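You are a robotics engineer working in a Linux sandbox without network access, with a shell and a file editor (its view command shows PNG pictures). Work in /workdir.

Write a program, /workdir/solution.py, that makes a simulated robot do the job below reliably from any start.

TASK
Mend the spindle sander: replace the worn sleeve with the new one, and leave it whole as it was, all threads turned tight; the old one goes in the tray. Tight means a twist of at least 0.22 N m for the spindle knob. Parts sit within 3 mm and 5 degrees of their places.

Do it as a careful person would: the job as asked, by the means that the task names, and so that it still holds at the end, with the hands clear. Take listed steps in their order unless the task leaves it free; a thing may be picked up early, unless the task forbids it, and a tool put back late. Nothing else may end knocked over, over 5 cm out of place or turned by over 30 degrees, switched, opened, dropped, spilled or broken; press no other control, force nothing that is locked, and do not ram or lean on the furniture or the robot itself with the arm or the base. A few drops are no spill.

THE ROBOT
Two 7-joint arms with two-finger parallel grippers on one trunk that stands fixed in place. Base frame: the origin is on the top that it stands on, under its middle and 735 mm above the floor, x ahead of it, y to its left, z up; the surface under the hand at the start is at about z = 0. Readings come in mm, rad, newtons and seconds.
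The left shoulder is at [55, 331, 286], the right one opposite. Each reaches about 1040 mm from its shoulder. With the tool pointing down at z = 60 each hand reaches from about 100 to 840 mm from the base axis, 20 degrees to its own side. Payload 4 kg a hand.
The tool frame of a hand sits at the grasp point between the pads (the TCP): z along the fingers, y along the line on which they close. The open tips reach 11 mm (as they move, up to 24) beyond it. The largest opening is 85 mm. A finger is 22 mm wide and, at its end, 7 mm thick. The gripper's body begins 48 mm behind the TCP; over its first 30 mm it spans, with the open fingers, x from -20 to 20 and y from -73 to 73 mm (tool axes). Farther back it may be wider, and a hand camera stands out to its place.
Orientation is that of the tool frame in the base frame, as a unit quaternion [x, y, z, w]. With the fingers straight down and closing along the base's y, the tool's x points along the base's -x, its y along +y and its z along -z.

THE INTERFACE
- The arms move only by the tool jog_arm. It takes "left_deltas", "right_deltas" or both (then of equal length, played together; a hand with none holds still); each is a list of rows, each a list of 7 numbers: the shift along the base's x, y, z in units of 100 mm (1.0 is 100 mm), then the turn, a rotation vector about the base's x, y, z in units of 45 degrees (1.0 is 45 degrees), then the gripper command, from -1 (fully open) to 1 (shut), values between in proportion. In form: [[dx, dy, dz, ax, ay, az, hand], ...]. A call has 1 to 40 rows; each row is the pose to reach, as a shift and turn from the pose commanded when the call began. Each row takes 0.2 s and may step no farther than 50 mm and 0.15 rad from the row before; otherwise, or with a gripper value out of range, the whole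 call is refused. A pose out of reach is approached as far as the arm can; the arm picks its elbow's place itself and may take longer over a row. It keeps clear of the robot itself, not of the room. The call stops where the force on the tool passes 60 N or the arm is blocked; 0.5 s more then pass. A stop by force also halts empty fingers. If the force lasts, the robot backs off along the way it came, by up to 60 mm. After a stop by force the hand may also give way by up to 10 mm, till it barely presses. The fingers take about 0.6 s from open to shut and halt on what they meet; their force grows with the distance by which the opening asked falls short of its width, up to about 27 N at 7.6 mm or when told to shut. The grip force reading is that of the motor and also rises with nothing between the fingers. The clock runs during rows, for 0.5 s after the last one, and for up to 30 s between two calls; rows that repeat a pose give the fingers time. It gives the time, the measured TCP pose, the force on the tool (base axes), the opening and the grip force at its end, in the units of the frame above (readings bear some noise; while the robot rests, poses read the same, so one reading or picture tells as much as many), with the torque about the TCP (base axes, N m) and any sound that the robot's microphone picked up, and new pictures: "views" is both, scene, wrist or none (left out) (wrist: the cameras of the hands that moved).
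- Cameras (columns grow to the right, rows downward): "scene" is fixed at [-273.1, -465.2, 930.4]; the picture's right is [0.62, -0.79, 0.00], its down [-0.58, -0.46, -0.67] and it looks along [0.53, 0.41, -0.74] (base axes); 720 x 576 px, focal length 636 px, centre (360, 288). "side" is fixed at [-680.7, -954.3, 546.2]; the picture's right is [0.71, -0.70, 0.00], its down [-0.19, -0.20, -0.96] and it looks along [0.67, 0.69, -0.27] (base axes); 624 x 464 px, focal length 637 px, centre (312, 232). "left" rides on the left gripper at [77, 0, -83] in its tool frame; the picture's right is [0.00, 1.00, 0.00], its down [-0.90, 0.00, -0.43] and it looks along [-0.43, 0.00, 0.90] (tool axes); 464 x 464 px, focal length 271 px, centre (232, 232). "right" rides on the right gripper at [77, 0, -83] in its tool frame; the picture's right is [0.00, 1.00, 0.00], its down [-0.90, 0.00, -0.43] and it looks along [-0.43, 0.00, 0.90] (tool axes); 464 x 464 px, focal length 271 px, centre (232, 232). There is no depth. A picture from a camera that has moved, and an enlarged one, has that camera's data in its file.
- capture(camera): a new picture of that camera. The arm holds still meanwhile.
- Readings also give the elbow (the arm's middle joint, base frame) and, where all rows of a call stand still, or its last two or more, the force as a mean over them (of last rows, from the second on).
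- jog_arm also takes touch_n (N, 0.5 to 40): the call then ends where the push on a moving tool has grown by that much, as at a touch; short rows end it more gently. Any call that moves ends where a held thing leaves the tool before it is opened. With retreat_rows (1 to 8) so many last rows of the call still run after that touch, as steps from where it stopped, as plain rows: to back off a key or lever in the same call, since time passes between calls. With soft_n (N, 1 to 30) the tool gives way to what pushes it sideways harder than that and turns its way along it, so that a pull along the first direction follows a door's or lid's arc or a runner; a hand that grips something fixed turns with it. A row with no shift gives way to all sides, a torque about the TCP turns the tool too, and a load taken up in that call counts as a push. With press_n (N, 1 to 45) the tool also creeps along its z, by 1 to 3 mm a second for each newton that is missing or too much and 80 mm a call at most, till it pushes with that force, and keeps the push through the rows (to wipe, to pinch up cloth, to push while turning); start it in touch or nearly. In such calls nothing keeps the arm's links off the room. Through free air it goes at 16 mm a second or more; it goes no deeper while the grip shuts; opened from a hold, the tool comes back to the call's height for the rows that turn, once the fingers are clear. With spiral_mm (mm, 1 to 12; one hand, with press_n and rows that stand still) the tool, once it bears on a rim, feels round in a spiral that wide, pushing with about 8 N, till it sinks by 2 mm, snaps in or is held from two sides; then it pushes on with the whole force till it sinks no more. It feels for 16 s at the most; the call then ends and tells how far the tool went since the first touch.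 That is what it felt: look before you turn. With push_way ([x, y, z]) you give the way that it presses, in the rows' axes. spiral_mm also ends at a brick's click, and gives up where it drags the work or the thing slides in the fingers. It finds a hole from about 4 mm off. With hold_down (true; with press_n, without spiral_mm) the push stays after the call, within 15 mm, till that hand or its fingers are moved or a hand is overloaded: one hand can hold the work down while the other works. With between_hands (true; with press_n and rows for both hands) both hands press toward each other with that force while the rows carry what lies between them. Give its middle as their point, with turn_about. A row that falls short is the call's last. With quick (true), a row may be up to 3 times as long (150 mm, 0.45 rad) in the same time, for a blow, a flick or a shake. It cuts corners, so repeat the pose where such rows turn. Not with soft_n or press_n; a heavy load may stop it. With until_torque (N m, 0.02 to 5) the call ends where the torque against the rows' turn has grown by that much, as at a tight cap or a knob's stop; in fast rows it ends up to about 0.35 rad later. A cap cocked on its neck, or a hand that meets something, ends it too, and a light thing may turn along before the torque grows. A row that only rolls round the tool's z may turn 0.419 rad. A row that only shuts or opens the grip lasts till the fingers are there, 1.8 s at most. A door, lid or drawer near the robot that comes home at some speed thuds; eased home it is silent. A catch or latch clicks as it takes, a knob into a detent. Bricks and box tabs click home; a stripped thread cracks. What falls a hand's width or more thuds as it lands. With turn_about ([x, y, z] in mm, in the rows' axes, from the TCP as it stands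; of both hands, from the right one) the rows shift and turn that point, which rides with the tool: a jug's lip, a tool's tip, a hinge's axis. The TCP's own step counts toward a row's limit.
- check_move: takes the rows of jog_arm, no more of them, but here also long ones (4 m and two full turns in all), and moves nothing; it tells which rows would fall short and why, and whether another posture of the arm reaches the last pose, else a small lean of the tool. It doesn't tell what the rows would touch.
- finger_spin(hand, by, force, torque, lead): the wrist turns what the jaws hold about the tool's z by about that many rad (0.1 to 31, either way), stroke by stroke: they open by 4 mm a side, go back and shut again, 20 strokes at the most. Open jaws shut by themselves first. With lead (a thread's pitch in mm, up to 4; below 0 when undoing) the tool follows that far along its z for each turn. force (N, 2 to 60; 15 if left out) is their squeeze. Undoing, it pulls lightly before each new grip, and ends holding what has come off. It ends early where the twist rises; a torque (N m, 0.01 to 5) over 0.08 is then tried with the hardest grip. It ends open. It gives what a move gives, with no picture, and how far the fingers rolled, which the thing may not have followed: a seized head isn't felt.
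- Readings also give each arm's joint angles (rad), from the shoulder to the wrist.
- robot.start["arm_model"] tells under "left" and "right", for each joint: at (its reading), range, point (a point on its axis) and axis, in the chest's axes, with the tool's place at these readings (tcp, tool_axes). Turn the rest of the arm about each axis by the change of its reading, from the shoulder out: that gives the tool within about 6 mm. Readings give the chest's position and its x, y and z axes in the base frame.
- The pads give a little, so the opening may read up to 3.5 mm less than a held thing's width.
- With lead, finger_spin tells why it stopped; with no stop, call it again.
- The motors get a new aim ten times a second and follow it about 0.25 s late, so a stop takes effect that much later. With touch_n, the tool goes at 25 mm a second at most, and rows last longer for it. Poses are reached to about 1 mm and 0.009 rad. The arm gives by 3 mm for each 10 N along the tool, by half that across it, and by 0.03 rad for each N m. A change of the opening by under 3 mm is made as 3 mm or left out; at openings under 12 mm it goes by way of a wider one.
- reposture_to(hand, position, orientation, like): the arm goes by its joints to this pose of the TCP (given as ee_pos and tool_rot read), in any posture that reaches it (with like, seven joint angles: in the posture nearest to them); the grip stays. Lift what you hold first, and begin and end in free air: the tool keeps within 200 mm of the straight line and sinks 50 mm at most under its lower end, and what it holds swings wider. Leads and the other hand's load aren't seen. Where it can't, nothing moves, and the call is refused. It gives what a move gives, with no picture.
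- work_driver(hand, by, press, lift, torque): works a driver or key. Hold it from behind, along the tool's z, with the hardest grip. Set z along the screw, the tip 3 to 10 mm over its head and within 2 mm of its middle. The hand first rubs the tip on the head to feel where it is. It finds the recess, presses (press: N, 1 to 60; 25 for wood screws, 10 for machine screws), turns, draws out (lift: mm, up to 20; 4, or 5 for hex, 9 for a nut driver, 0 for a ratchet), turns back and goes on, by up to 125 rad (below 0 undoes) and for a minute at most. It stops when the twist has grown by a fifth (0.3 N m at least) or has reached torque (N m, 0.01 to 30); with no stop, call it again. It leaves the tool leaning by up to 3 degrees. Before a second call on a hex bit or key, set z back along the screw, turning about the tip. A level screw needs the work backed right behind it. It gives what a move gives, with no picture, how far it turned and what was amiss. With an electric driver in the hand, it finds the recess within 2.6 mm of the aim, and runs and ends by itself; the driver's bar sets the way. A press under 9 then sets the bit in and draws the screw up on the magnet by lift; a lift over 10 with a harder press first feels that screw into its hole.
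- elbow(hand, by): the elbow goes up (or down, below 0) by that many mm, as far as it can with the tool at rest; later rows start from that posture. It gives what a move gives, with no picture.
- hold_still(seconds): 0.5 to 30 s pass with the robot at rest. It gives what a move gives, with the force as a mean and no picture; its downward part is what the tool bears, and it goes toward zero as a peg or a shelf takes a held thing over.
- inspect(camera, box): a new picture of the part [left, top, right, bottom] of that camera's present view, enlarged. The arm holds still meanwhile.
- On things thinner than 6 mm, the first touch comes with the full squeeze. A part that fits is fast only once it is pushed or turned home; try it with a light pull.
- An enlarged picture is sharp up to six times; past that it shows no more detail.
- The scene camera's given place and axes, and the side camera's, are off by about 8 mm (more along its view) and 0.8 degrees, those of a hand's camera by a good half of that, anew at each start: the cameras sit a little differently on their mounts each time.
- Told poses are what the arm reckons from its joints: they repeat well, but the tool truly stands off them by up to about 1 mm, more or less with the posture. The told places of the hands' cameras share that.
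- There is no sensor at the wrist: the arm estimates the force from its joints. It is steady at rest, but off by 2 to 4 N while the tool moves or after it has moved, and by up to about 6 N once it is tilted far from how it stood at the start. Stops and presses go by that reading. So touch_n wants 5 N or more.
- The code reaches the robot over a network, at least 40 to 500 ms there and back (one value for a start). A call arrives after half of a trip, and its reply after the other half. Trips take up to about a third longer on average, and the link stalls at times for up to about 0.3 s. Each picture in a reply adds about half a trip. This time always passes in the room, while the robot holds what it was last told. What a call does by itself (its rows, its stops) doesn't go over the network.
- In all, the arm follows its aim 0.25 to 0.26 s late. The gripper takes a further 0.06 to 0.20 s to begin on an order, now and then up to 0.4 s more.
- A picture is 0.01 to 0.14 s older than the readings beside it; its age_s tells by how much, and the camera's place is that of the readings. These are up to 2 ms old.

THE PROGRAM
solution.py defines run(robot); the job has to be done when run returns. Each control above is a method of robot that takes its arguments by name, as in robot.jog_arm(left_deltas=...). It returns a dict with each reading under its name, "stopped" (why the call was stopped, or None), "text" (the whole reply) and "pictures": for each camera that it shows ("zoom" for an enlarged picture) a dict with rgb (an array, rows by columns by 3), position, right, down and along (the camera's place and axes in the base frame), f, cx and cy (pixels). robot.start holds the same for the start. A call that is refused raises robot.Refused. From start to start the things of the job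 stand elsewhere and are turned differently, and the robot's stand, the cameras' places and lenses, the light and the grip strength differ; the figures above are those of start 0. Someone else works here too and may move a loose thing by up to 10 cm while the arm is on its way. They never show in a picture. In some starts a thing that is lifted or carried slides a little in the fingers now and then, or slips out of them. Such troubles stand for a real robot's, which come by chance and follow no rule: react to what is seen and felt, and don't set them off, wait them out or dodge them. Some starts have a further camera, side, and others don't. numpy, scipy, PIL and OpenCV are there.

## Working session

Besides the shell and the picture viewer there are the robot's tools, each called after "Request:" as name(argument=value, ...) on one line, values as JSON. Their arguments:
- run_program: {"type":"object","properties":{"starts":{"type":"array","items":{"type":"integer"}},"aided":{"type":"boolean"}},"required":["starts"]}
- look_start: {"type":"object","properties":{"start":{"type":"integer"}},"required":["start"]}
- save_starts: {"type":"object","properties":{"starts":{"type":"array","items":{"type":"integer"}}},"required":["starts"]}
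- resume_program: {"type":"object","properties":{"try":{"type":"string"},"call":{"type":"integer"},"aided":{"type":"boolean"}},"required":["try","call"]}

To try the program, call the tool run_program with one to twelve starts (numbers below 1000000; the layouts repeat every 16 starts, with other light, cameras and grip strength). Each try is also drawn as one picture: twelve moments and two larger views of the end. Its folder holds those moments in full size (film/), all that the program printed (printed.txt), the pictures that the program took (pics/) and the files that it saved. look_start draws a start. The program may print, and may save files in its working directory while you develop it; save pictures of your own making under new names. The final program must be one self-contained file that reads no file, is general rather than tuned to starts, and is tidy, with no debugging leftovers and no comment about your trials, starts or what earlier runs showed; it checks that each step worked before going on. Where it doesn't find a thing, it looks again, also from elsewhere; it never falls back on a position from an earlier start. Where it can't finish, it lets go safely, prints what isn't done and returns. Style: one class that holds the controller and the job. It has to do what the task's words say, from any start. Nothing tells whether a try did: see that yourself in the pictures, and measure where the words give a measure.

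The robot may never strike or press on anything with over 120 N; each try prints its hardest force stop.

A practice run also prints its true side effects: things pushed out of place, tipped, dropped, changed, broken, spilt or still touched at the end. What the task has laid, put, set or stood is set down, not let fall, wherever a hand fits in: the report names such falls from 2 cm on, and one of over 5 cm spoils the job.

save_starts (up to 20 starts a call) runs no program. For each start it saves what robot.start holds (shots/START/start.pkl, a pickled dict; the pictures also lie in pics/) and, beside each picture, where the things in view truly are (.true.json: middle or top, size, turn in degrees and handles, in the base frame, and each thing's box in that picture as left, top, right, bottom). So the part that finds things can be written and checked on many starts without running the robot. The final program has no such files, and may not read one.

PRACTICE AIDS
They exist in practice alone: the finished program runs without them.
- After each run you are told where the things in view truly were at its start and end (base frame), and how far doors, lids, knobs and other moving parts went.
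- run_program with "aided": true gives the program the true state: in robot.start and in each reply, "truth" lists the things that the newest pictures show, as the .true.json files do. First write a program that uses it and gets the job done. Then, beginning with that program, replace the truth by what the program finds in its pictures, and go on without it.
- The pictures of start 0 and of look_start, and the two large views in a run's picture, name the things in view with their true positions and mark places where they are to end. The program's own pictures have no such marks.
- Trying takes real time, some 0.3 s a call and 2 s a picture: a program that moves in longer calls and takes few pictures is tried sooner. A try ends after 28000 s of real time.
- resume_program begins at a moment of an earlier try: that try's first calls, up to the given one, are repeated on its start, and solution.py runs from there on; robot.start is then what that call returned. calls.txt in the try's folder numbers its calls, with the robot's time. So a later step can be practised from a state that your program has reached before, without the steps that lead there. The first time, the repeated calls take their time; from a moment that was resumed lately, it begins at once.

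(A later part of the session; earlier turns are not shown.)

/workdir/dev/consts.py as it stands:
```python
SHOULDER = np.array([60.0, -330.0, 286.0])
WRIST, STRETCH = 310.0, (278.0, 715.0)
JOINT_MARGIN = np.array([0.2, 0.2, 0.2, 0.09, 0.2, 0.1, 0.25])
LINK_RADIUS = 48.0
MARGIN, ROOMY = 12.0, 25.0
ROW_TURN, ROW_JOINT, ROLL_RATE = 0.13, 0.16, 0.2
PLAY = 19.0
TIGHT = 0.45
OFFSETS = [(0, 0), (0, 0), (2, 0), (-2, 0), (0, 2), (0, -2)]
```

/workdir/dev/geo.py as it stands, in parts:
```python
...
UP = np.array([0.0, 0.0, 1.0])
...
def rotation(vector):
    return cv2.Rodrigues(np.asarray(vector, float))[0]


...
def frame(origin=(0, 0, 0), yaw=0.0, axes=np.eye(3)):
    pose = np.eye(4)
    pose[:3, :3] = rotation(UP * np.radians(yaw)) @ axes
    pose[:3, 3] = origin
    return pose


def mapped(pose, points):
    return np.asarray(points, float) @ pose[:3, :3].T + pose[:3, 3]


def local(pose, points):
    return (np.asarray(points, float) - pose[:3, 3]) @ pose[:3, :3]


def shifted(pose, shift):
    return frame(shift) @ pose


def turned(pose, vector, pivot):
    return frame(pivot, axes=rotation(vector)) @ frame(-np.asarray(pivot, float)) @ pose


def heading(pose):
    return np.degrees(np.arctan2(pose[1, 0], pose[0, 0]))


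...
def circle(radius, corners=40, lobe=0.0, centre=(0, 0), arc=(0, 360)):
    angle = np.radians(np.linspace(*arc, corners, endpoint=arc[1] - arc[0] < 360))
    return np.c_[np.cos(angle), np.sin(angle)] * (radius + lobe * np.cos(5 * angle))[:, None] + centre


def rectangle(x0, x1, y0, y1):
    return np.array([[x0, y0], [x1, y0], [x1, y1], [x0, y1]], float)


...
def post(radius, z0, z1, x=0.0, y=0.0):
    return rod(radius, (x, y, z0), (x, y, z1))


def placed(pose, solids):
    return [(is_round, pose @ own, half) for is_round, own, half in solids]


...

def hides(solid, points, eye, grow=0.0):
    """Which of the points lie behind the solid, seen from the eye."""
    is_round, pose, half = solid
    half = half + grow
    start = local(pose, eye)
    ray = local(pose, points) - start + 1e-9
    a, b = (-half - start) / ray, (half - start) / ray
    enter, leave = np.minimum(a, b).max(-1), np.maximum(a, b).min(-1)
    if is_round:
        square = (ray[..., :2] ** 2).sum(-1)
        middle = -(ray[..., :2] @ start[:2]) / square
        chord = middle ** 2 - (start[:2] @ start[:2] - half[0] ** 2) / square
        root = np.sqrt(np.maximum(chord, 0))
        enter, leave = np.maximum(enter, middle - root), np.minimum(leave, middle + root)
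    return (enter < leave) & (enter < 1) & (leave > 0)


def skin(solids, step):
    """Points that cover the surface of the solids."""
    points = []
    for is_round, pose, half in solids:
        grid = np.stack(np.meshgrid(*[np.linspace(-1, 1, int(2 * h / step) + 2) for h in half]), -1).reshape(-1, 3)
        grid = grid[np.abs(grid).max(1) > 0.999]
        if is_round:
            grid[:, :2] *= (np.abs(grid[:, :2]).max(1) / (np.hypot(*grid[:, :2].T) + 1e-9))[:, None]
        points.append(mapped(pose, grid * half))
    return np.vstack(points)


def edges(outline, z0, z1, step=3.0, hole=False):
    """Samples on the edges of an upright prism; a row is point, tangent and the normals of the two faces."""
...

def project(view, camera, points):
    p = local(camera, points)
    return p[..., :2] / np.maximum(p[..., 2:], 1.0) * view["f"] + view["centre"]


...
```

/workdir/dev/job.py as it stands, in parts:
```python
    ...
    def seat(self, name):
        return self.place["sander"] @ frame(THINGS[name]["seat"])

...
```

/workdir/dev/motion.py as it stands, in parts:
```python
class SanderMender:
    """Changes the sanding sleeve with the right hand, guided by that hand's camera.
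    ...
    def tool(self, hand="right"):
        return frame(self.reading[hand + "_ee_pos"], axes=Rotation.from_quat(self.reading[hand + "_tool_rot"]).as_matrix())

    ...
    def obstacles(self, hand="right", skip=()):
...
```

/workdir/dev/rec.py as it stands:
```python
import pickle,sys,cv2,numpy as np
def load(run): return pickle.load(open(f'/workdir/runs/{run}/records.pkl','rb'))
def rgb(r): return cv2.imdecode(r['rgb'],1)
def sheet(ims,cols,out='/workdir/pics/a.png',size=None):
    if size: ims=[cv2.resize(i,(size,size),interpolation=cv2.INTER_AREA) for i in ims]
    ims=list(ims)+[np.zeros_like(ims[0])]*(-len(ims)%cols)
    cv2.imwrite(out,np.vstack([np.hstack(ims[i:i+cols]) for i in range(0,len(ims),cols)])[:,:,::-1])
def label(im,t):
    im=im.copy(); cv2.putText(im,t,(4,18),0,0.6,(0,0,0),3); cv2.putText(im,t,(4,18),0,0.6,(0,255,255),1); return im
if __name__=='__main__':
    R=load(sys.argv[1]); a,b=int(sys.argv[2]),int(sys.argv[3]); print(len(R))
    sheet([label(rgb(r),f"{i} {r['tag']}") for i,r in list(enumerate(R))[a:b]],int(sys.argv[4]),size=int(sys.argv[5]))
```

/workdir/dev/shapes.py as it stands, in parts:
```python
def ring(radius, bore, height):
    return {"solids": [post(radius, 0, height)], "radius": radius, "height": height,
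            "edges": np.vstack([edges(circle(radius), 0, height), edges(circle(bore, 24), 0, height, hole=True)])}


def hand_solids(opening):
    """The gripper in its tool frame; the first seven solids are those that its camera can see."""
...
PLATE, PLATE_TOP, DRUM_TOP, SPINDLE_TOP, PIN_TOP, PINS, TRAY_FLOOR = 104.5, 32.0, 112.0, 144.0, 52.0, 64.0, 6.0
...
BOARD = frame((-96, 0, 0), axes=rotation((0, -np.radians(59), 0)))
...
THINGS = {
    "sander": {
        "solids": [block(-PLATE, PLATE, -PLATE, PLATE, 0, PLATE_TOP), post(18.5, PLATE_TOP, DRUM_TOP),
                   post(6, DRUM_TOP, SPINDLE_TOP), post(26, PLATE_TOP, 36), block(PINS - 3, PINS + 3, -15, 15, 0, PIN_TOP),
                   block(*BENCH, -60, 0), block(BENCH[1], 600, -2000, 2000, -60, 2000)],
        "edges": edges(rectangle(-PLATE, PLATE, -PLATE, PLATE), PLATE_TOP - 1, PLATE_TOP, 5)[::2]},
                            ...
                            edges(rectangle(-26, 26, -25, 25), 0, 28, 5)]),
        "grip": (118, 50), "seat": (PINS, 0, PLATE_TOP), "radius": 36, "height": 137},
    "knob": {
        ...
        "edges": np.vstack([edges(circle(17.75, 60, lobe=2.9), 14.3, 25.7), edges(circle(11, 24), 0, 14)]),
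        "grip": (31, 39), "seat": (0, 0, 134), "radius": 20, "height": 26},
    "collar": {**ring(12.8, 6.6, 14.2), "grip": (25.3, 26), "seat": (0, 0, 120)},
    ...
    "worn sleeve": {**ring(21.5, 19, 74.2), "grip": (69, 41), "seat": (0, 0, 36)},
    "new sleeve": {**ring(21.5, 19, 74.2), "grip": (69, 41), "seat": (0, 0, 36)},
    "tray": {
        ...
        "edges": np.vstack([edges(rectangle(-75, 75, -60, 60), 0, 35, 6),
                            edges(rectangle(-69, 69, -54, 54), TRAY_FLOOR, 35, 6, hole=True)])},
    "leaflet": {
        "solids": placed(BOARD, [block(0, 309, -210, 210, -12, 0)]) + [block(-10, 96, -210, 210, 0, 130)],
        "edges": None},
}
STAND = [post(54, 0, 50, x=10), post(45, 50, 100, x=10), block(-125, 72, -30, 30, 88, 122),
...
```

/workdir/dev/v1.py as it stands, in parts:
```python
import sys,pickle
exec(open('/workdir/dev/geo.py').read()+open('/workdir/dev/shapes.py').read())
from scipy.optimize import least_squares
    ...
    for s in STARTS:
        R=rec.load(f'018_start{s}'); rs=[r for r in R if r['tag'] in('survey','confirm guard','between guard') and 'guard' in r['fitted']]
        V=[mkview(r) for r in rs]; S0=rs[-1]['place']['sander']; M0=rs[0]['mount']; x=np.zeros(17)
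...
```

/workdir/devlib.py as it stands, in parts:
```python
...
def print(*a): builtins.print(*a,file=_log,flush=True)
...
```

```bash
cd /workdir/dev; cp geo.py geo_old.py; sed -i 's#/workdir/dev/geo.py#/workdir/dev/geo_old.py#' v1.py; cp shapes.py shapes_old.py; sed -i 's#/workdir/dev/shapes.py#/workdir/dev/shapes_old.py#' v1.py
python3 - <<'E'
s=open('geo.py').read()
a=s.index('def hides'); b=s.index('def skin')
s=s[:a]+'''def hidden(solids, points, eye, grow=0.0):
    """Which of the points lie behind any of the solids, seen from the eye."""
    is_round, poses, half = (np.array(part) for part in zip(*solids))
    half = half[:, None] + grow
    start = (eye - poses[:, None, :3, 3]) @ poses[:, :3, :3]
    ray = (points - eye) @ poses[:, :3, :3] + 1e-9
    a, b = (-half - start) / ray, (half - start) / ray
    enter, leave = np.minimum(a, b).max(-1), np.maximum(a, b).min(-1)
    square = (ray[..., :2] ** 2).sum(-1)
    middle = -(ray * start)[..., :2].sum(-1) / square
    root = np.sqrt(np.maximum(middle ** 2 - ((start[..., :2] ** 2).sum(-1) - half[..., 0] ** 2) / square, 0))
    root[~is_round] = np.inf
    enter, leave = np.maximum(enter, middle - root), np.minimum(leave, middle + root)
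    return ((enter < leave) & (enter < 0.98) & (leave > 0)).any(0)


'''+s[b:]
a=s.index('def project')
s=s[:a]+'''def carried(pose, rows):
    """Edge samples, moved by the pose."""
    rows = rows @ pose[:3, :3].T
    rows[:, 0] += pose[:3, 3]
    return rows


def lattice(*ranges):
    return np.stack(np.meshgrid(*ranges, indexing="ij"), -1).reshape(-1, len(ranges)).astype(float)


def project(view, camera, points):
    p = local(camera, points)
    return p[..., :2] / np.maximum(p[..., 2:], 1.0) * view["f"] + view["centre"]


def in_picture(view, pixels):
    return ((pixels > 4) & (pixels < np.array(view["image"].shape[1::-1]) - 5)).all(-1)


def trace(view, camera, rows):
    """Where the edge samples lie in the picture, and there the directions along the edge and out of the thing."""
    pixels = project(view, camera, rows[:, 0])
    along = project(view, camera, rows[:, 0] + 0.1 * rows[:, 1]) - pixels
    along /= np.linalg.norm(along, axis=1, keepdims=True) + 1e-9
    across = along[:, ::-1] * (-1, 1)
    outward = project(view, camera, rows[:, 0] + 0.1 * (rows[:, 2] + rows[:, 3])) - pixels
    return pixels, along, across * np.copysign(1, (outward * across).sum(1, keepdims=True))


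def sample(image, pixels):
    flat = pixels.reshape(-1, 2).astype(np.float32)
    count = len(flat)
    grid = np.resize(flat, (count // 500 + 1, 500, 2))
    values = cv2.remap(image, grid, None, cv2.INTER_LINEAR, borderMode=cv2.BORDER_REPLICATE)
    return values.reshape(-1, *image.shape[2:])[:count].reshape(*pixels.shape[:-1], *image.shape[2:])


def nearest_edges(view, pixels, along, across, reach):
    """The picture's best edge within reach across each pixel, and whether there is one."""
    steps = np.arange(-reach - 1, reach + 1.1, 0.5)
    line = pixels[:, None] + steps[:, None] * across[:, None]
    profile = sum(sample(view["image"], line + side * along[:, None]) for side in (-1, 0, 1)) / 3
    slope, steps = np.linalg.norm(profile[:, 2:] - profile[:, :-2], axis=-1), steps[1:-1]
    best = np.argmax((slope * np.exp(-0.5 * (steps / reach) ** 2))[:, 1:-1], axis=1) + 1
    before, peak, after = (slope[np.arange(len(best)), best + side] for side in (-1, 0, 1))
    offset = steps[best] + np.clip(0.25 * (before - after) / np.minimum(before - 2 * peak + after, -1e-6), -0.5, 0.5)
    return pixels + across * offset[:, None], (peak > FAINT_EDGE) & (peak >= np.maximum(before, after))
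'''
open('geo.py','w').write(s)
s=open('shapes.py').read()
s=s.replace('''        "edges": None},
}''','''        "edges": carried(BOARD, edges(rectangle(0, 309, -210, 210), -1, 0, 10)[::2])},
}
WHOLE = {"solids": THINGS["sander"]["solids"] + placed(frame(THINGS["guard"]["seat"]), THINGS["guard"]["solids"]) + [post(23, 36, 160)],
         "edges": np.vstack([THINGS["sander"]["edges"], carried(frame(THINGS["guard"]["seat"]), THINGS["guard"]["edges"])])}

# A colour is a range of log(red / green), log(blue / green) and log(green).
STEEL = ((-0.08, -0.22, -1.1), (0.11, 0.05, 0.2))
YELLOW = ((0.08, -4.0, -1.6), (0.45, -0.68, 0.2))
COLOURS = {"guard": YELLOW, "collar": YELLOW, "washer": STEEL, "leaflet": STEEL,
           "knob": ((-0.1, -0.25, -5.0), (0.14, 0.1, -0.95)), "new sleeve": ((0.45, -0.9, -4.0), (4.0, 0.15, 0.2)),
           "worn sleeve": ((0.04, -0.4, -1.5), (0.17, -0.17, -0.5)), "tray": ((0.05, -0.45, -0.7), (0.17, -0.2, 0.2))}
COLOUR_FRINGE = np.array([0.06, 0.08, 0.25], np.float32)
FAINT_EDGE, CLEAR_EDGE = 0.018, 0.1

# How a thing can come to rest: turns about its own z, then about its y, in degrees. The first is upright.
RESTS = {"guard": [(0, 0), (0, -64.5), (0, 90), (0, 100.4), (90, 90), (-90, 90), (0, 180)],
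         "knob": [(0, 0), (0, 180), (18, 54.5), (54, 54.5), (18, 90), (54, 90)],
         "collar": [(0, 0), (0, 90)], "worn sleeve": [(0, 0), (0, 90)], "new sleeve": [(0, 0), (0, 90)]}''')
open('shapes.py','w').write(s)
E
cat > vision.py <<'E'

    # ------------------------------------------------------------------ seeing

    def look(self):
        picture = self.robot.capture(camera="right")["pictures"]["right"]
        rgb = picture["rgb"].astype(np.float32) / 255
        red, green, blue = np.log(cv2.GaussianBlur(rgb, (0, 0), 1.0) + 0.016).transpose(2, 0, 1)
        return {"image": cv2.GaussianBlur(np.sqrt(rgb), (0, 0), 0.7), "colour": np.dstack([red - green, blue - green, green]),
                "f": picture["f"], "centre": np.array([picture["cx"], picture["cy"]]) - 0.5,
                "tool": self.tool(), "opening": self.reading["right_width"]}

    def prepared(self, name, view):
        """The view, with how well each pixel has the thing's colour and with the solids that may hide it."""
        solids = hand_solids(view["opening"] - 1)[:7]
        if self.held not in (None, name):
            solids += placed(self.in_hand, THINGS[self.held]["solids"])
        low, high = np.array(COLOURS[name], np.float32)
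        likeness = 1 - (np.maximum(low - view["colour"], view["colour"] - high) / COLOUR_FRINGE).max(-1).clip(0, 1)
        return {**view, "likeness": likeness, "camera": view["tool"] @ self.mount,
                "screens": placed(view["tool"], solids) + self.obstacles(skip=[name])}

    @staticmethod
    def outline(thing, pose, view):
        """Those of the thing's edge samples that the view would show, and how many are turned its way."""
        rows, eye = thing["edges"], view["camera"][:3, 3]
        first, second = ((rows[:, 2:] * (local(pose, eye) - rows[:, :1])).sum(-1) > 0).T
        rows = rows[(first != second) | (first & ((rows[:, 2] * rows[:, 3]).sum(1) < 0.7))]
        rows = rows[~hidden(thing["solids"], rows[:, 0], local(pose, eye), -1.2)]
        points = mapped(pose, rows[:, 0])
        return rows[in_picture(view, project(view, view["camera"], points)) & ~hidden(view["screens"], points, eye)], len(rows)

    def slide(self, thing, pose, views, shifts, step):
        """The (score, pose) at the one of the shifts where the thing's outline lies best on edges of its colour."""
        scores, count = np.zeros(len(shifts)), 0.0
        for view in views:
            rows, facing = self.outline(thing, pose, view)
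            count += 0.75 * len(rows) + 0.25 * facing
            if len(rows):
                rows = carried(pose, rows)
                span = max(2.0, 0.7 * step * view["f"] / np.linalg.norm(pose[:3, 3] - view["camera"][:3, 3]))
                across = trace(view, view["camera"], rows)[2] * span
                pixels = project(view, view["camera"], rows[:, 0] + shifts[:, None])
                contrast = np.linalg.norm(sample(view["image"], pixels + across) - sample(view["image"], pixels - across), axis=-1)
                colour = sample(view["likeness"], pixels - 1.3 * across) - 0.5 * sample(view["likeness"], pixels + 1.3 * across)
                scores += (np.minimum(contrast / CLEAR_EDGE, 1) * (0.5 + 0.5 * colour.clip(0, 1))).sum(1)
        return scores.max() / count, shifted(pose, shifts[np.argmax(scores)])

    def align(self, thing, pose, views, spread, reaches, axes=np.eye(3)):
        """Fits the pose to the edges in the views. The spread tells how far it may be off: three shifts (mm) and
        three turns (degrees) in the given axes, and with six more the camera's mount as well.
        Returns the pose, the mount and the share of the outline that lies on edges."""
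        free, pivot = np.flatnonzero(spread), mapped(pose, thing["edges"][:, 0].mean(0))
        weight, state = 1 / np.array(spread, float)[free] ** 2, np.zeros(len(free))

        def arranged(values):
            change = np.zeros(12)
            change[free] = values
            return (shifted(turned(pose, axes @ np.radians(change[3:6]), pivot), axes @ change[:3]),
                    self.mount @ frame(change[6:9], axes=rotation(np.radians(change[9:]))))

        def misses(values):
            now, mount = arranged(values)
            return np.concatenate([((project(view, view["tool"] @ mount, mapped(now, points)) - found) * across).sum(1)
                                   for view, points, found, across in matches])

        for reach in reaches:
            (now, mount), matches, count = arranged(state), [], 0.0
            for view in views:
                view = {**view, "camera": view["tool"] @ mount}
                rows, facing = self.outline(thing, now, view)
                count += 0.85 * len(rows) + 0.15 * facing
                pixels, along, across = trace(view, view["camera"], carried(now, rows))
                found, clear = nearest_edges(view, pixels, along, across, reach)
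                matches.append((view, rows[clear, 0], found[clear], across[clear]))
            for _ in range(3):
                miss = misses(state)
                slopes = np.array([(misses(state + nudge) - miss) / 1e-3 for nudge in 1e-3 * np.eye(len(free))])
                trust = slopes / (1 + (4 * miss / reach) ** 2)
                state = state - np.linalg.solve(trust @ slopes.T + np.diag(weight), trust @ miss + weight * state)
        return (*arranged(state), np.count_nonzero(np.abs(misses(state)) < 0.9) / count)

    def best_fit(self, name, views, seeds, reach, spread, axes=np.eye(3)):
        """Slides the seed poses along the first two of the free axes and refines the best. Returns (score, pose)."""
        thing, fits, span = THINGS[name], [], np.linspace(-reach, reach, 13)
        shifts = lattice(span, span) @ axes.T[np.argsort(spread[:3])[1:]]
        tries = sorted((self.slide(thing, seed, views, shifts, reach / 6) for seed in seeds), key=lambda fit: -fit[0])
        for _, pose in tries[:5]:
            pose, _, share = self.align(thing, pose, views, spread, (3 + reach // 6, 4, 3, 2), axes)
            fits.append((np.sqrt(share * self.slide(thing, pose, views, np.zeros((1, 3)), 0)[0]), pose))
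        return max(fits, key=lambda fit: fit[0], default=(0.0, None))

    def patches(self, name, views, heights, count):
        """The points over the bench at which edges of the thing's colour crowd, the most crowded first."""
        xs, ys = np.arange(-120.0, 520, 6), np.arange(-560.0, 660, 6)
        points = lattice(xs, ys, [0])
        points[:, 2] = heights(points)
        total, seen = np.zeros(len(points)), np.zeros(len(points))
        for view in views:
            slope = sum(np.abs(cv2.Sobel(view["image"], -1, *order)).sum(-1) for order in ((1, 0), (0, 1))) / 8
            marks = cv2.GaussianBlur(view["likeness"] * np.minimum(slope / CLEAR_EDGE * 2, 1), (0, 0), 2)
            pixels = project(view, view["camera"], points)
            shown = in_picture(view, pixels)
            shown[shown] = ~hidden(view["screens"], points[shown], view["camera"][:3, 3], 2.0)
            total, seen = total + shown * sample(marks, pixels), seen + shown
        size = THINGS[name]["size"] / 6
        crowd = cv2.GaussianBlur((total / (seen + 0.5)).reshape(len(xs), -1), (0, 0), size / 3)
        peaks = np.flatnonzero((crowd == cv2.dilate(crowd, np.ones((int(size / 2) | 3,) * 2))) & (crowd > 0.005))
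        return points[peaks[np.argsort(-crowd.ravel()[peaks])][:count]]

    @staticmethod
    def rests(name, upright=False):
        """The ways the thing can lie with its middle over the origin, at every heading that looks different."""
        thing, poses = THINGS[name], []
        for spin, tip in RESTS.get(name, [(0, 0)])[:1 if upright else None]:
            lying = frame(axes=rotation((0, np.radians(tip), 0))) @ frame(yaw=spin)
            points = mapped(lying, thing["edges"][:, 0])
            lying = shifted(lying, -(points.min(0) + points.max(0) * (1, 1, 0)) / (2, 2, 1))
            period = thing["period"] if tip % 180 == 0 else 360 if thing["period"] else 180
            poses += [frame(yaw=yaw) @ lying for yaw in np.arange(0, period or 1, min(20, 1300 / thing["size"]))]
        return poses

    def find(self, name, views, upright=False, floor=None):
        """Looks for the thing all over the views; it stands on the bench's things or at the floor's height."""
        views, thing, rests = [self.prepared(name, view) for view in views], THINGS[name], self.rests(name, upright)
        support = self.support if floor is None else lambda points: floor
        lift = thing["height"] / 2 if upright else min(thing["height"] / 2, 30)
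        spots = self.patches(name, views, lambda points: support(points) + lift, int(np.clip(500 / len(rests), 3, 50)))
        seeds = [shifted(rest, spot - UP * lift) for spot in spots for rest in rests]
        return self.best_fit(name, views, seeds, 8 + 0.3 * thing["size"], (9, 9, 0, 0, 0, 9 * bool(thing["period"] or not upright)))
E
python3 - <<'E'
s=open('/workdir/dev/shapes.py').read()
s=s.replace('"radius": radius, "height": height,','"radius": radius, "height": height, "size": max(2 * radius, height), "period": 0,')
s=s.replace('"radius": 36, "height": 137}','"radius": 36, "height": 137, "size": 137, "period": 360}')
s=s.replace('"radius": 20, "height": 26}','"radius": 20, "height": 26, "size": 40, "period": 72}')
s=s.replace('TRAY_FLOOR, 35, 6, hole=True)])}','TRAY_FLOOR, 35, 6, hole=True)]),\n        "height": 35, "size": 150, "period": 180}')
s=s.replace('-1, 0, 10)[::2])}','-1, 0, 10)[::2]),\n        "height": 265, "size": 420, "period": 360}')
open('/workdir/dev/shapes.py','w').write(s)
E
cat > rp.py <<'E'
"""Replay of recorded pictures through the perception code."""
import sys,pickle,time,rec
exec(''.join(open(f'/workdir/dev/{n}.py').read() for n in('geo','shapes','consts','motion','vision','job')))
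np.set_printoptions(precision=2,suppress=True,linewidth=200)
STARTS=(20,21,22,23,24,25,26,27,28,29,30)
def truth_pose(n,t):
    c=np.array(t['centre'],float); p=frame((c[0],c[1],t['foot_top_z'][0]),t['yaw']+90*(n!='knob'))
    return p@frame((PINS-32,0,0)) if n=='guard' else p
class Rob:
    def __init__(s,n): s.start=pickle.load(open(f'/workdir/shots/{n}/start.pkl','rb'))
    def capture(s,camera): return dict(pictures=dict(right=dict(rgb=rec.rgb(s.r),f=s.r['f'],cx=s.r['cx'],cy=s.r['cy'])))
def mender(n): return SanderMender(Rob(n))
def at(m,r,state=True):
    m.robot.r=r; d=m.reading=dict(m.reading); d['right_ee_pos']=r['tool'][:3,3]; d['right_tool_rot']=Rotation.from_matrix(r['tool'][:3,:3]).as_quat(); d['right_width']=r['width']
    d['left_joint angles'],d['left_ee_pos'],d['left_tool_rot']=r['left']
    if state:
        m.place=dict(r['place']); m.held=r['held']; m.in_hand=r['in_hand']; m.fitted=set(r['fitted'])
        if 'guard' in m.place: m.place['guard']=m.place['guard']@frame((-2,0,0))
        if m.held=='guard': m.in_hand=m.in_hand@frame((-2,0,0))
    v=m.look(); v['rgb']=rec.rgb(r); return v
def diff(n,p,q):
    per=THINGS[n].get('period',360); y=heading(np.linalg.inv(q)@p)
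    return np.r_[(p-q)[:3,3],(y+per/2)%per-per/2 if per else 0]
def draw(m,name,pose,v,sc=1,thing=None,im=None,col=(0,255,0)):
    v=m.prepared(name,v); rows=m.outline(thing or THINGS[name],pose,v)[0]
    if im is None: im=cv2.resize(v['rgb'],None,fx=sc,fy=sc,interpolation=cv2.INTER_CUBIC)
    for p in project(v,v['camera'],mapped(pose,rows[:,0])): cv2.circle(im,tuple(int(q) for q in np.round(((p+0.5)*sc-0.5)*8)),6,col,-1,cv2.LINE_AA,3)
    return im
E
cat > r1.py <<'E'
from rp import *
out={}
for s in STARTS:
    R=rec.load(f'018_start{s}'); m=mender(s); t0=time.time()
    rs=[r for r in R if r['tag']=='survey']; T={}
    for r in R[:8]: T.update(r['truth'])
    V=[at(m,rs[0],False)]; sc,g=m.find('guard',V,True,PLATE_TOP); t1=time.time()
    S=g@np.linalg.inv(frame(THINGS['guard']['seat'])); S0=rs[1]['place']['sander']; line=f"{s} guard {sc:.2f} {diff('guard',S,S0)} {t1-t0:.1f}s"
    M0=m.mount
    for r in rs[1:]:
        V.append(at(m,r,False)); m.mount=M0 if 0 else m.mount
        S,m.mount,sh=m.align(WHOLE,S,[m.prepared('guard',v) for v in V],(9,9,0,0,0,3,5,5,5,.5,.5,.5),(14,10,6,3,2))
    print(line,'cal',f'{sh:.2f}',diff('guard',S,S0),(np.linalg.inv(M0)@m.mount)[:3,3],f'{time.time()-t1:.1f}s'); out[s]=(m.mount,S)
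    m.place['sander']=S
    for n in m.fitted: m.place[n]=m.seat(n)
    for n in('tray','new sleeve'):
        t1=time.time(); sc,p=m.find(n,V,True); print('    ',n,f'{sc:.2f}',diff(n,p,truth_pose(n,T[n])),f'{time.time()-t1:.1f}s',end='')
    print()
pickle.dump(out,open('cal2.pkl','wb'))
E
python3 r1.py
```

```text
20 guard 0.73 [-7.11 -5.29  0.    0.22] 1.0s cal 0.69 [ 0.23  0.25  0.   -0.61] [4.02 3.76 7.87] 1.6s
     tray 0.66 [-0.35 -0.35  0.   -0.52] 6.7s     new sleeve 0.62 [-0.39  0.22  0.    0.  ] 1.3s
21 guard 0.77 [-1.17 -8.51  0.    0.22] 1.1s cal 0.65 [ 0.13 -1.34  0.    0.43] [6.31 2.44 8.08] 1.4s
     tray 0.65 [-0.37 -1.67  0.    0.41] 6.6s     new sleeve 0.65 [-0.47 -2.46  0.    0.  ] 1.2s
22 guard 0.59 [2.04 0.94 0.   1.46] 0.8s cal 0.65 [0.77 0.04 0.   0.37] [-0.87 -1.2  -4.43] 1.4s
     tray 0.64 [0.36 0.48 0.   0.46] 4.7s     new sleeve 0.60 [ 0.12 -1.    0.    0.  ] 1.3s
23 guard 0.70 [ 1.1  -2.17  0.    1.34] 1.1s cal 0.68 [-0.06 -0.06  0.    0.53] [ 3.11  1.52 -0.4 ] 1.4s
     tray 0.63 [-0.91  0.45  0.    0.4 ] 5.3s     new sleeve 0.62 [0.24 0.2  0.   0.  ] 1.1s
24 guard 0.76 [5.03 1.13 0.   0.51] 0.6s cal 0.64 [ 0.82 -0.53  0.    0.36] [-4.11 -2.49 -2.54] 1.4s
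     tray 0.66 [ 0.37 -0.74  0.    0.32] 4.8s     new sleeve 0.60 [-0.58 -0.68  0.    0.  ] 1.1s
25 guard 0.79 [1.6  0.17 0.   0.28] 0.8s cal 0.70 [0.72 0.04 0.   0.5 ] [1.32 0.1  2.58] 1.6s
     tray 0.65 [0.15 0.48 0.   0.48] 5.5s     new sleeve 0.59 [ 0.17 -0.28  0.    0.  ] 1.2s
26 guard 0.74 [4.87 1.8  0.   1.03] 1.1s cal 0.63 [0.19 1.   0.   0.57] [-2.13 -5.81  1.58] 1.4s
     tray 0.64 [-0.9   1.45  0.    0.62] 5.7s     new sleeve 0.59 [ 0.27 -0.5   0.    0.  ] 1.4s
27 guard 0.75 [ 2.27 -2.55  0.    1.21] 1.3s cal 0.74 [0.04 0.02 0.   0.35] [5.09 0.23 0.72] 2.0s
     tray 0.67 [-0.18  0.29  0.    0.37] 5.7s     new sleeve 0.68 [-1.43 -0.66  0.    0.  ] 1.4s
28 guard 0.57 [2.59 2.78 0.   1.7 ] 0.9s cal 0.68 [0.32 0.61 0.   0.52] [-3.06 -2.15 -5.8 ] 1.7s
     tray 0.64 [-0.67  0.87  0.    0.62] 6.8s     new sleeve 0.66 [0.14 0.05 0.   0.  ] 1.3s
29 guard 0.82 [ 4.33 -2.83  0.    0.59] 0.8s cal 0.72 [1.13 0.51 0.   0.24] [ 1.7   0.85 -4.48] 1.7s
     tray 0.65 [1.16 0.88 0.   0.3 ] 5.7s     new sleeve 0.66 [-0.43  0.18  0.    0.  ] 1.3s
30 guard 0.79 [ 5.03 -2.27  0.   -0.02] 1.3s cal 0.75 [0.6  0.48 0.   0.45] [ 3.42 -2.31 -6.74] 2.0s
     tray 0.67 [-0.08  1.1   0.    0.48] 8.3s     new sleeve 0.63 [-0.16  0.76  0.    0.  ] 1.5s
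```

```bash
cd /workdir; ls; ls dev; wc -l dev/*.py; cat dev/b.sh
```

```text
dev
devlib.py
e1.py
e10.py
e11.py
e12.py
e13.py
e2.py
e3.py
e4.py
e5.py
e6.py
e7.py
e8.py
e9.py
kin.py
mk.sh
mont.py
pics
runs
shots
solution.py
start0
summ.py
t1.py
t2.py
b.sh
cal.pkl
cal0.npy
cal2.pkl
cols.pkl
consts.py
d1.py
d2.py
geo.py
geo_old.py
job.py
m1.py
m2.py
mock.py
motion.py
r1.py
rec.py
rp.py
shapes.py
shapes_old.py
tri.py
truthdev.py
v1.py
v2.py
v3.py
v4.py
vision.py
    9 dev/consts.py
    7 dev/d1.py
    9 dev/d2.py
  185 dev/geo.py
  149 dev/geo_old.py
  322 dev/job.py
   49 dev/m1.py
   28 dev/m2.py
   73 dev/mock.py
  231 dev/motion.py
   19 dev/r1.py
   12 dev/rec.py
   28 dev/rp.py
   76 dev/shapes.py
   58 dev/shapes_old.py
   20 dev/tri.py
  104 dev/truthdev.py
   67 dev/v1.py
   15 dev/v2.py
   41 dev/v3.py
   33 dev/v4.py
  129 dev/vision.py
 1664 total
cd /workdir/dev; cat geo.py shapes.py consts.py motion.py job.py truthdev.py > ../solution.py
```

```bash
cd /workdir/dev; cat geo.py shapes.py consts.py
```

```text
import itertools

import cv2
import numpy as np
from scipy.spatial.transform import Rotation

UP = np.array([0.0, 0.0, 1.0])
DOWN = np.diag([-1.0, 1.0, -1.0])


def rotation(vector):
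    return cv2.Rodrigues(np.asarray(vector, float))[0]


def turn_between(a, b):
    """The rotation vector that takes the orientation of pose a to that of pose b."""
    return Rotation.from_matrix(b[:3, :3] @ a[:3, :3].T).as_rotvec()


def frame(origin=(0, 0, 0), yaw=0.0, axes=np.eye(3)):
    pose = np.eye(4)
    pose[:3, :3] = rotation(UP * np.radians(yaw)) @ axes
    pose[:3, 3] = origin
    return pose


def mapped(pose, points):
    return np.asarray(points, float) @ pose[:3, :3].T + pose[:3, 3]


def local(pose, points):
    return (np.asarray(points, float) - pose[:3, 3]) @ pose[:3, :3]


def shifted(pose, shift):
    return frame(shift) @ pose


def turned(pose, vector, pivot):
    return frame(pivot, axes=rotation(vector)) @ frame(-np.asarray(pivot, float)) @ pose


def heading(pose):
    return np.degrees(np.arctan2(pose[1, 0], pose[0, 0]))


def tilt(pose):
    return np.degrees(np.arccos(np.clip(pose[2, 2], -1, 1)))


def circle(radius, corners=40, lobe=0.0, centre=(0, 0), arc=(0, 360)):
    angle = np.radians(np.linspace(*arc, corners, endpoint=arc[1] - arc[0] < 360))
    return np.c_[np.cos(angle), np.sin(angle)] * (radius + lobe * np.cos(5 * angle))[:, None] + centre


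def rectangle(x0, x1, y0, y1):
    return np.array([[x0, y0], [x1, y0], [x1, y1], [x0, y1]], float)


def block(x0, x1, y0, y1, z0, z1):
    """A solid is (round, pose, half sizes): a box, or a cylinder along its z."""
    low, high = np.array([x0, y0, z0], float), np.array([x1, y1, z1], float)
    return False, frame((low + high) / 2), np.abs(high - low) / 2


def rod(radius, start, end):
    start, end = np.array(start, float), np.array(end, float)
    length = np.linalg.norm(end - start)
    z = (end - start) / length
    x = np.cross(z, np.eye(3)[np.argmin(np.abs(z))])
    x /= np.linalg.norm(x)
    return True, frame((start + end) / 2, axes=np.c_[x, np.cross(z, x), z]), np.array([radius, radius, length / 2])


def post(radius, z0, z1, x=0.0, y=0.0):
    return rod(radius, (x, y, z0), (x, y, z1))


def placed(pose, solids):
    return [(is_round, pose @ own, half) for is_round, own, half in solids]


def distance(solid, points):
    is_round, pose, half = solid
    p = np.abs(local(pose, points))
    gap = np.stack([np.hypot(p[..., 0], p[..., 1]), p[..., 2]], -1) - half[1:] if is_round else p - half
    return np.linalg.norm(np.maximum(gap, 0), axis=-1) + np.minimum(gap.max(-1), 0)


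def hidden(solids, points, eye, grow=0.0):
    """Which of the points lie behind any of the solids, seen from the eye."""
    is_round, poses, half = (np.array(part) for part in zip(*solids))
    half = half[:, None] + grow
    start = (eye - poses[:, None, :3, 3]) @ poses[:, :3, :3]
    ray = (points - eye) @ poses[:, :3, :3] + 1e-9
    a, b = (-half - start) / ray, (half - start) / ray
    enter, leave = np.minimum(a, b).max(-1), np.maximum(a, b).min(-1)
    square = (ray[..., :2] ** 2).sum(-1)
    middle = -(ray * start)[..., :2].sum(-1) / square
    root = np.sqrt(np.maximum(middle ** 2 - ((start[..., :2] ** 2).sum(-1) - half[..., 0] ** 2) / square, 0))
    root[~is_round] = np.inf
    enter, leave = np.maximum(enter, middle - root), np.minimum(leave, middle + root)
    return ((enter < leave) & (enter < 0.98) & (leave > 0)).any(0)


def skin(solids, step):
    """Points that cover the surface of the solids."""
    points = []
    for is_round, pose, half in solids:
        grid = np.stack(np.meshgrid(*[np.linspace(-1, 1, int(2 * h / step) + 2) for h in half]), -1).reshape(-1, 3)
        grid = grid[np.abs(grid).max(1) > 0.999]
        if is_round:
            grid[:, :2] *= (np.abs(grid[:, :2]).max(1) / (np.hypot(*grid[:, :2].T) + 1e-9))[:, None]
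        points.append(mapped(pose, grid * half))
    return np.vstack(points)


def edges(outline, z0, z1, step=3.0, hole=False):
    """Samples on the edges of an upright prism; a row is point, tangent and the normals of the two faces."""
    corner = np.c_[outline, np.zeros(len(outline))]
    side = np.roll(corner, -1, 0) - corner
    length = np.linalg.norm(side, axis=1)
    along = side / length[:, None]
    normal = np.cross(along, UP) * (-1 if hole else 1)
    rows = []
    for i in range(len(corner)):
        count = max(1, round(length[i] / step))
        for share in (np.arange(count) + 0.5) / count:
            point = corner[i] + share * side[i]
            rows.append([point + UP * z1, along[i], UP, normal[i]])
            rows.append([point + UP * z0, along[i], -UP, normal[i]])
        count = 0 if hole else int((z1 - z0) / step)
        for share in (np.arange(count) + 0.5) / max(count, 1):
            rows.append([corner[i] + UP * (z0 + share * (z1 - z0)), UP, normal[i - 1], normal[i]])
    return np.array(rows)


def carried(pose, rows):
    """Edge samples, moved by the pose."""
    rows = rows @ pose[:3, :3].T
    rows[:, 0] += pose[:3, 3]
    return rows


def lattice(*ranges):
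    return np.stack(np.meshgrid(*ranges, indexing="ij"), -1).reshape(-1, len(ranges)).astype(float)


def project(view, camera, points):
    p = local(camera, points)
    return p[..., :2] / np.maximum(p[..., 2:], 1.0) * view["f"] + view["centre"]


def in_picture(view, pixels):
    return ((pixels > 4) & (pixels < np.array(view["image"].shape[1::-1]) - 5)).all(-1)


def trace(view, camera, rows):
    """Where the edge samples lie in the picture, and there the directions along the edge and out of the thing."""
    pixels = project(view, camera, rows[:, 0])
    along = project(view, camera, rows[:, 0] + 0.1 * rows[:, 1]) - pixels
    along /= np.linalg.norm(along, axis=1, keepdims=True) + 1e-9
    across = along[:, ::-1] * (-1, 1)
    outward = project(view, camera, rows[:, 0] + 0.1 * (rows[:, 2] + rows[:, 3])) - pixels
    return pixels, along, across * np.copysign(1, (outward * across).sum(1, keepdims=True))


def sample(image, pixels):
    flat = pixels.reshape(-1, 2).astype(np.float32)
    count = len(flat)
    grid = np.resize(flat, (count // 500 + 1, 500, 2))
    values = cv2.remap(image, grid, None, cv2.INTER_LINEAR, borderMode=cv2.BORDER_REPLICATE)
    return values.reshape(-1, *image.shape[2:])[:count].reshape(*pixels.shape[:-1], *image.shape[2:])


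def nearest_edges(view, pixels, along, across, reach):
    """The picture's best edge within reach across each pixel, and whether there is one."""
    steps = np.arange(-reach - 1, reach + 1.1, 0.5)
    line = pixels[:, None] + steps[:, None] * across[:, None]
    profile = sum(sample(view["image"], line + side * along[:, None]) for side in (-1, 0, 1)) / 3
    slope, steps = np.linalg.norm(profile[:, 2:] - profile[:, :-2], axis=-1), steps[1:-1]
    best = np.argmax((slope * np.exp(-0.5 * (steps / reach) ** 2))[:, 1:-1], axis=1) + 1
    before, peak, after = (slope[np.arange(len(best)), best + side] for side in (-1, 0, 1))
    offset = steps[best] + np.clip(0.25 * (before - after) / np.minimum(before - 2 * peak + after, -1e-6), -0.5, 0.5)
    return pixels + across * offset[:, None], (peak > FAINT_EDGE) & (peak >= np.maximum(before, after))


def ring(radius, bore, height):
    return {"solids": [post(radius, 0, height)], "radius": radius, "height": height, "size": max(2 * radius, height), "period": 0,
            "edges": np.vstack([edges(circle(radius), 0, height), edges(circle(bore, 24), 0, height, hole=True)])}


def hand_solids(opening):
    """The gripper in its tool frame; the first seven solids are those that its camera can see."""
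    half, tip = opening / 2, tip_reach(opening)
    fingers = [block(-x, x, side * (half + y0), side * (half + y1), tip - z0, tip - z1) for side in (-1, 1)
               for x, y0, y1, z0, z1 in ((11, 0, 7, 38, 0), (11, 7, 13, 38, 5), (19, 1, 33, 66, 38))]
    return fingers + [block(-19, 19, -72, 72, -98, -48), post(39, -200, -92), block(-56, -30, -19, 19, -116, -74),
                      block(58, 98, -14, 14, -122, -76), block(36, 84, -46, 46, -162, -136)]


def tip_reach(opening):
    return 24 - 57 * (1 - np.sqrt(1 - ((opening / 2 - 6) / 57) ** 2))


# Each thing has its own frame, with z up from its foot. The sander's is on the bench under the spindle,
# with x toward the guard's pins. "grip" is the TCP's height over the foot and the width between the pads.
PLATE, PLATE_TOP, DRUM_TOP, SPINDLE_TOP, PIN_TOP, PINS, TRAY_FLOOR = 104.5, 32.0, 112.0, 144.0, 52.0, 64.0, 6.0
BENCH = (-228.0, 256.0, -620.0, 520.0)
PITCH = 1.5
BOARD = frame((-96, 0, 0), axes=rotation((0, -np.radians(59), 0)))
ROOF = np.vstack([[[6.2, -25], [6.2, 25]], circle(20, 6, centre=(-70, 5), arc=(90, 180)), circle(20, 6, centre=(-70, -5), arc=(180, 270))])
THINGS = {
    "sander": {
        "solids": [block(-PLATE, PLATE, -PLATE, PLATE, 0, PLATE_TOP), post(18.5, PLATE_TOP, DRUM_TOP),
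                   post(6, DRUM_TOP, SPINDLE_TOP), post(26, PLATE_TOP, 36), block(PINS - 3, PINS + 3, -15, 15, 0, PIN_TOP),
                   block(*BENCH, -60, 0), block(BENCH[1], 600, -2000, 2000, -60, 2000)],
        "edges": edges(rectangle(-PLATE, PLATE, -PLATE, PLATE), PLATE_TOP - 1, PLATE_TOP, 5)[::2]},
    "guard": {
        "solids": [block(-66, 6, -25, 25, 134, 137), block(-5, 5, -25, 25, 28, 134), block(-26, 26, -25, 25, 0, 28),
                   post(25, 134, 137, x=-65)],
        "edges": np.vstack([edges(ROOF, 134, 137), edges(rectangle(-5, 5, -25, 25), 28, 134, 5),
                            edges(rectangle(-26, 26, -25, 25), 0, 28, 5)]),
        "grip": (118, 50), "seat": (PINS, 0, PLATE_TOP), "radius": 36, "height": 137, "size": 137, "period": 360},
    "knob": {
        "solids": [post(20, 14, 26), post(11, 0, 14)],
        "edges": np.vstack([edges(circle(17.75, 60, lobe=2.9), 14.3, 25.7), edges(circle(11, 24), 0, 14)]),
        "grip": (31, 39), "seat": (0, 0, 134), "radius": 20, "height": 26, "size": 40, "period": 72},
    "collar": {**ring(12.8, 6.6, 14.2), "grip": (25.3, 26), "seat": (0, 0, 120)},
    "washer": {**ring(23, 6.6, 8.3), "grip": (22.7, 46), "seat": (0, 0, 112)},
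    "worn sleeve": {**ring(21.5, 19, 74.2), "grip": (69, 41), "seat": (0, 0, 36)},
    "new sleeve": {**ring(21.5, 19, 74.2), "grip": (69, 41), "seat": (0, 0, 36)},
    "tray": {
        "solids": [block(-75, 75, -60, 60, 0, TRAY_FLOOR), block(-75, -69, -60, 60, 0, 35), block(69, 75, -60, 60, 0, 35),
                   block(-75, 75, -60, -54, 0, 35), block(-75, 75, 54, 60, 0, 35)],
        "edges": np.vstack([edges(rectangle(-75, 75, -60, 60), 0, 35, 6),
                            edges(rectangle(-69, 69, -54, 54), TRAY_FLOOR, 35, 6, hole=True)]),
        "height": 35, "size": 150, "period": 180},
    "leaflet": {
        "solids": placed(BOARD, [block(0, 309, -210, 210, -12, 0)]) + [block(-10, 96, -210, 210, 0, 130)],
        "edges": carried(BOARD, edges(rectangle(0, 309, -210, 210), -1, 0, 10)[::2]),
        "height": 265, "size": 420, "period": 360},
}
WHOLE = {"solids": THINGS["sander"]["solids"] + placed(frame(THINGS["guard"]["seat"]), THINGS["guard"]["solids"]) + [post(23, 36, 160)],
         "edges": np.vstack([THINGS["sander"]["edges"], carried(frame(THINGS["guard"]["seat"]), THINGS["guard"]["edges"])])}

# A colour is a range of log(red / green), log(blue / green) and log(green).
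STEEL = ((-0.08, -0.22, -1.1), (0.11, 0.05, 0.2))
YELLOW = ((0.08, -4.0, -1.6), (0.45, -0.68, 0.2))
COLOURS = {"guard": YELLOW, "collar": YELLOW, "washer": STEEL, "leaflet": STEEL,
           "knob": ((-0.1, -0.25, -5.0), (0.14, 0.1, -0.95)), "new sleeve": ((0.45, -0.9, -4.0), (4.0, 0.15, 0.2)),
           "worn sleeve": ((0.04, -0.4, -1.5), (0.17, -0.17, -0.5)), "tray": ((0.05, -0.45, -0.7), (0.17, -0.2, 0.2))}
COLOUR_FRINGE = np.array([0.06, 0.08, 0.25], np.float32)
FAINT_EDGE, CLEAR_EDGE = 0.018, 0.1

# How a thing can come to rest: turns about its own z, then about its y, in degrees. The first is upright.
RESTS = {"guard": [(0, 0), (0, -64.5), (0, 90), (0, 100.4), (90, 90), (-90, 90), (0, 180)],
         "knob": [(0, 0), (0, 180), (18, 54.5), (54, 54.5), (18, 90), (54, 90)],
         "collar": [(0, 0), (0, 90)], "worn sleeve": [(0, 0), (0, 90)], "new sleeve": [(0, 0), (0, 90)]}
STAND = [post(54, 0, 50, x=10), post(45, 50, 100, x=10), block(-125, 72, -30, 30, 88, 122),
         rod(22, (-15, 0, 115), (-175, 0, 900)), post(52, 0, 200, 60, 330), post(52, 0, 200, 60, -330)]
SHOULDER = np.array([60.0, -330.0, 286.0])
WRIST, STRETCH = 310.0, (278.0, 715.0)
JOINT_MARGIN = np.array([0.2, 0.2, 0.2, 0.09, 0.2, 0.1, 0.25])
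LINK_RADIUS = 48.0
MARGIN, ROOMY = 12.0, 25.0
ROW_TURN, ROW_JOINT, ROLL_RATE = 0.13, 0.16, 0.2
PLAY = 19.0
TIGHT = 0.45
OFFSETS = [(0, 0), (0, 0), (2, 0), (-2, 0), (0, 2), (0, -2)]
```

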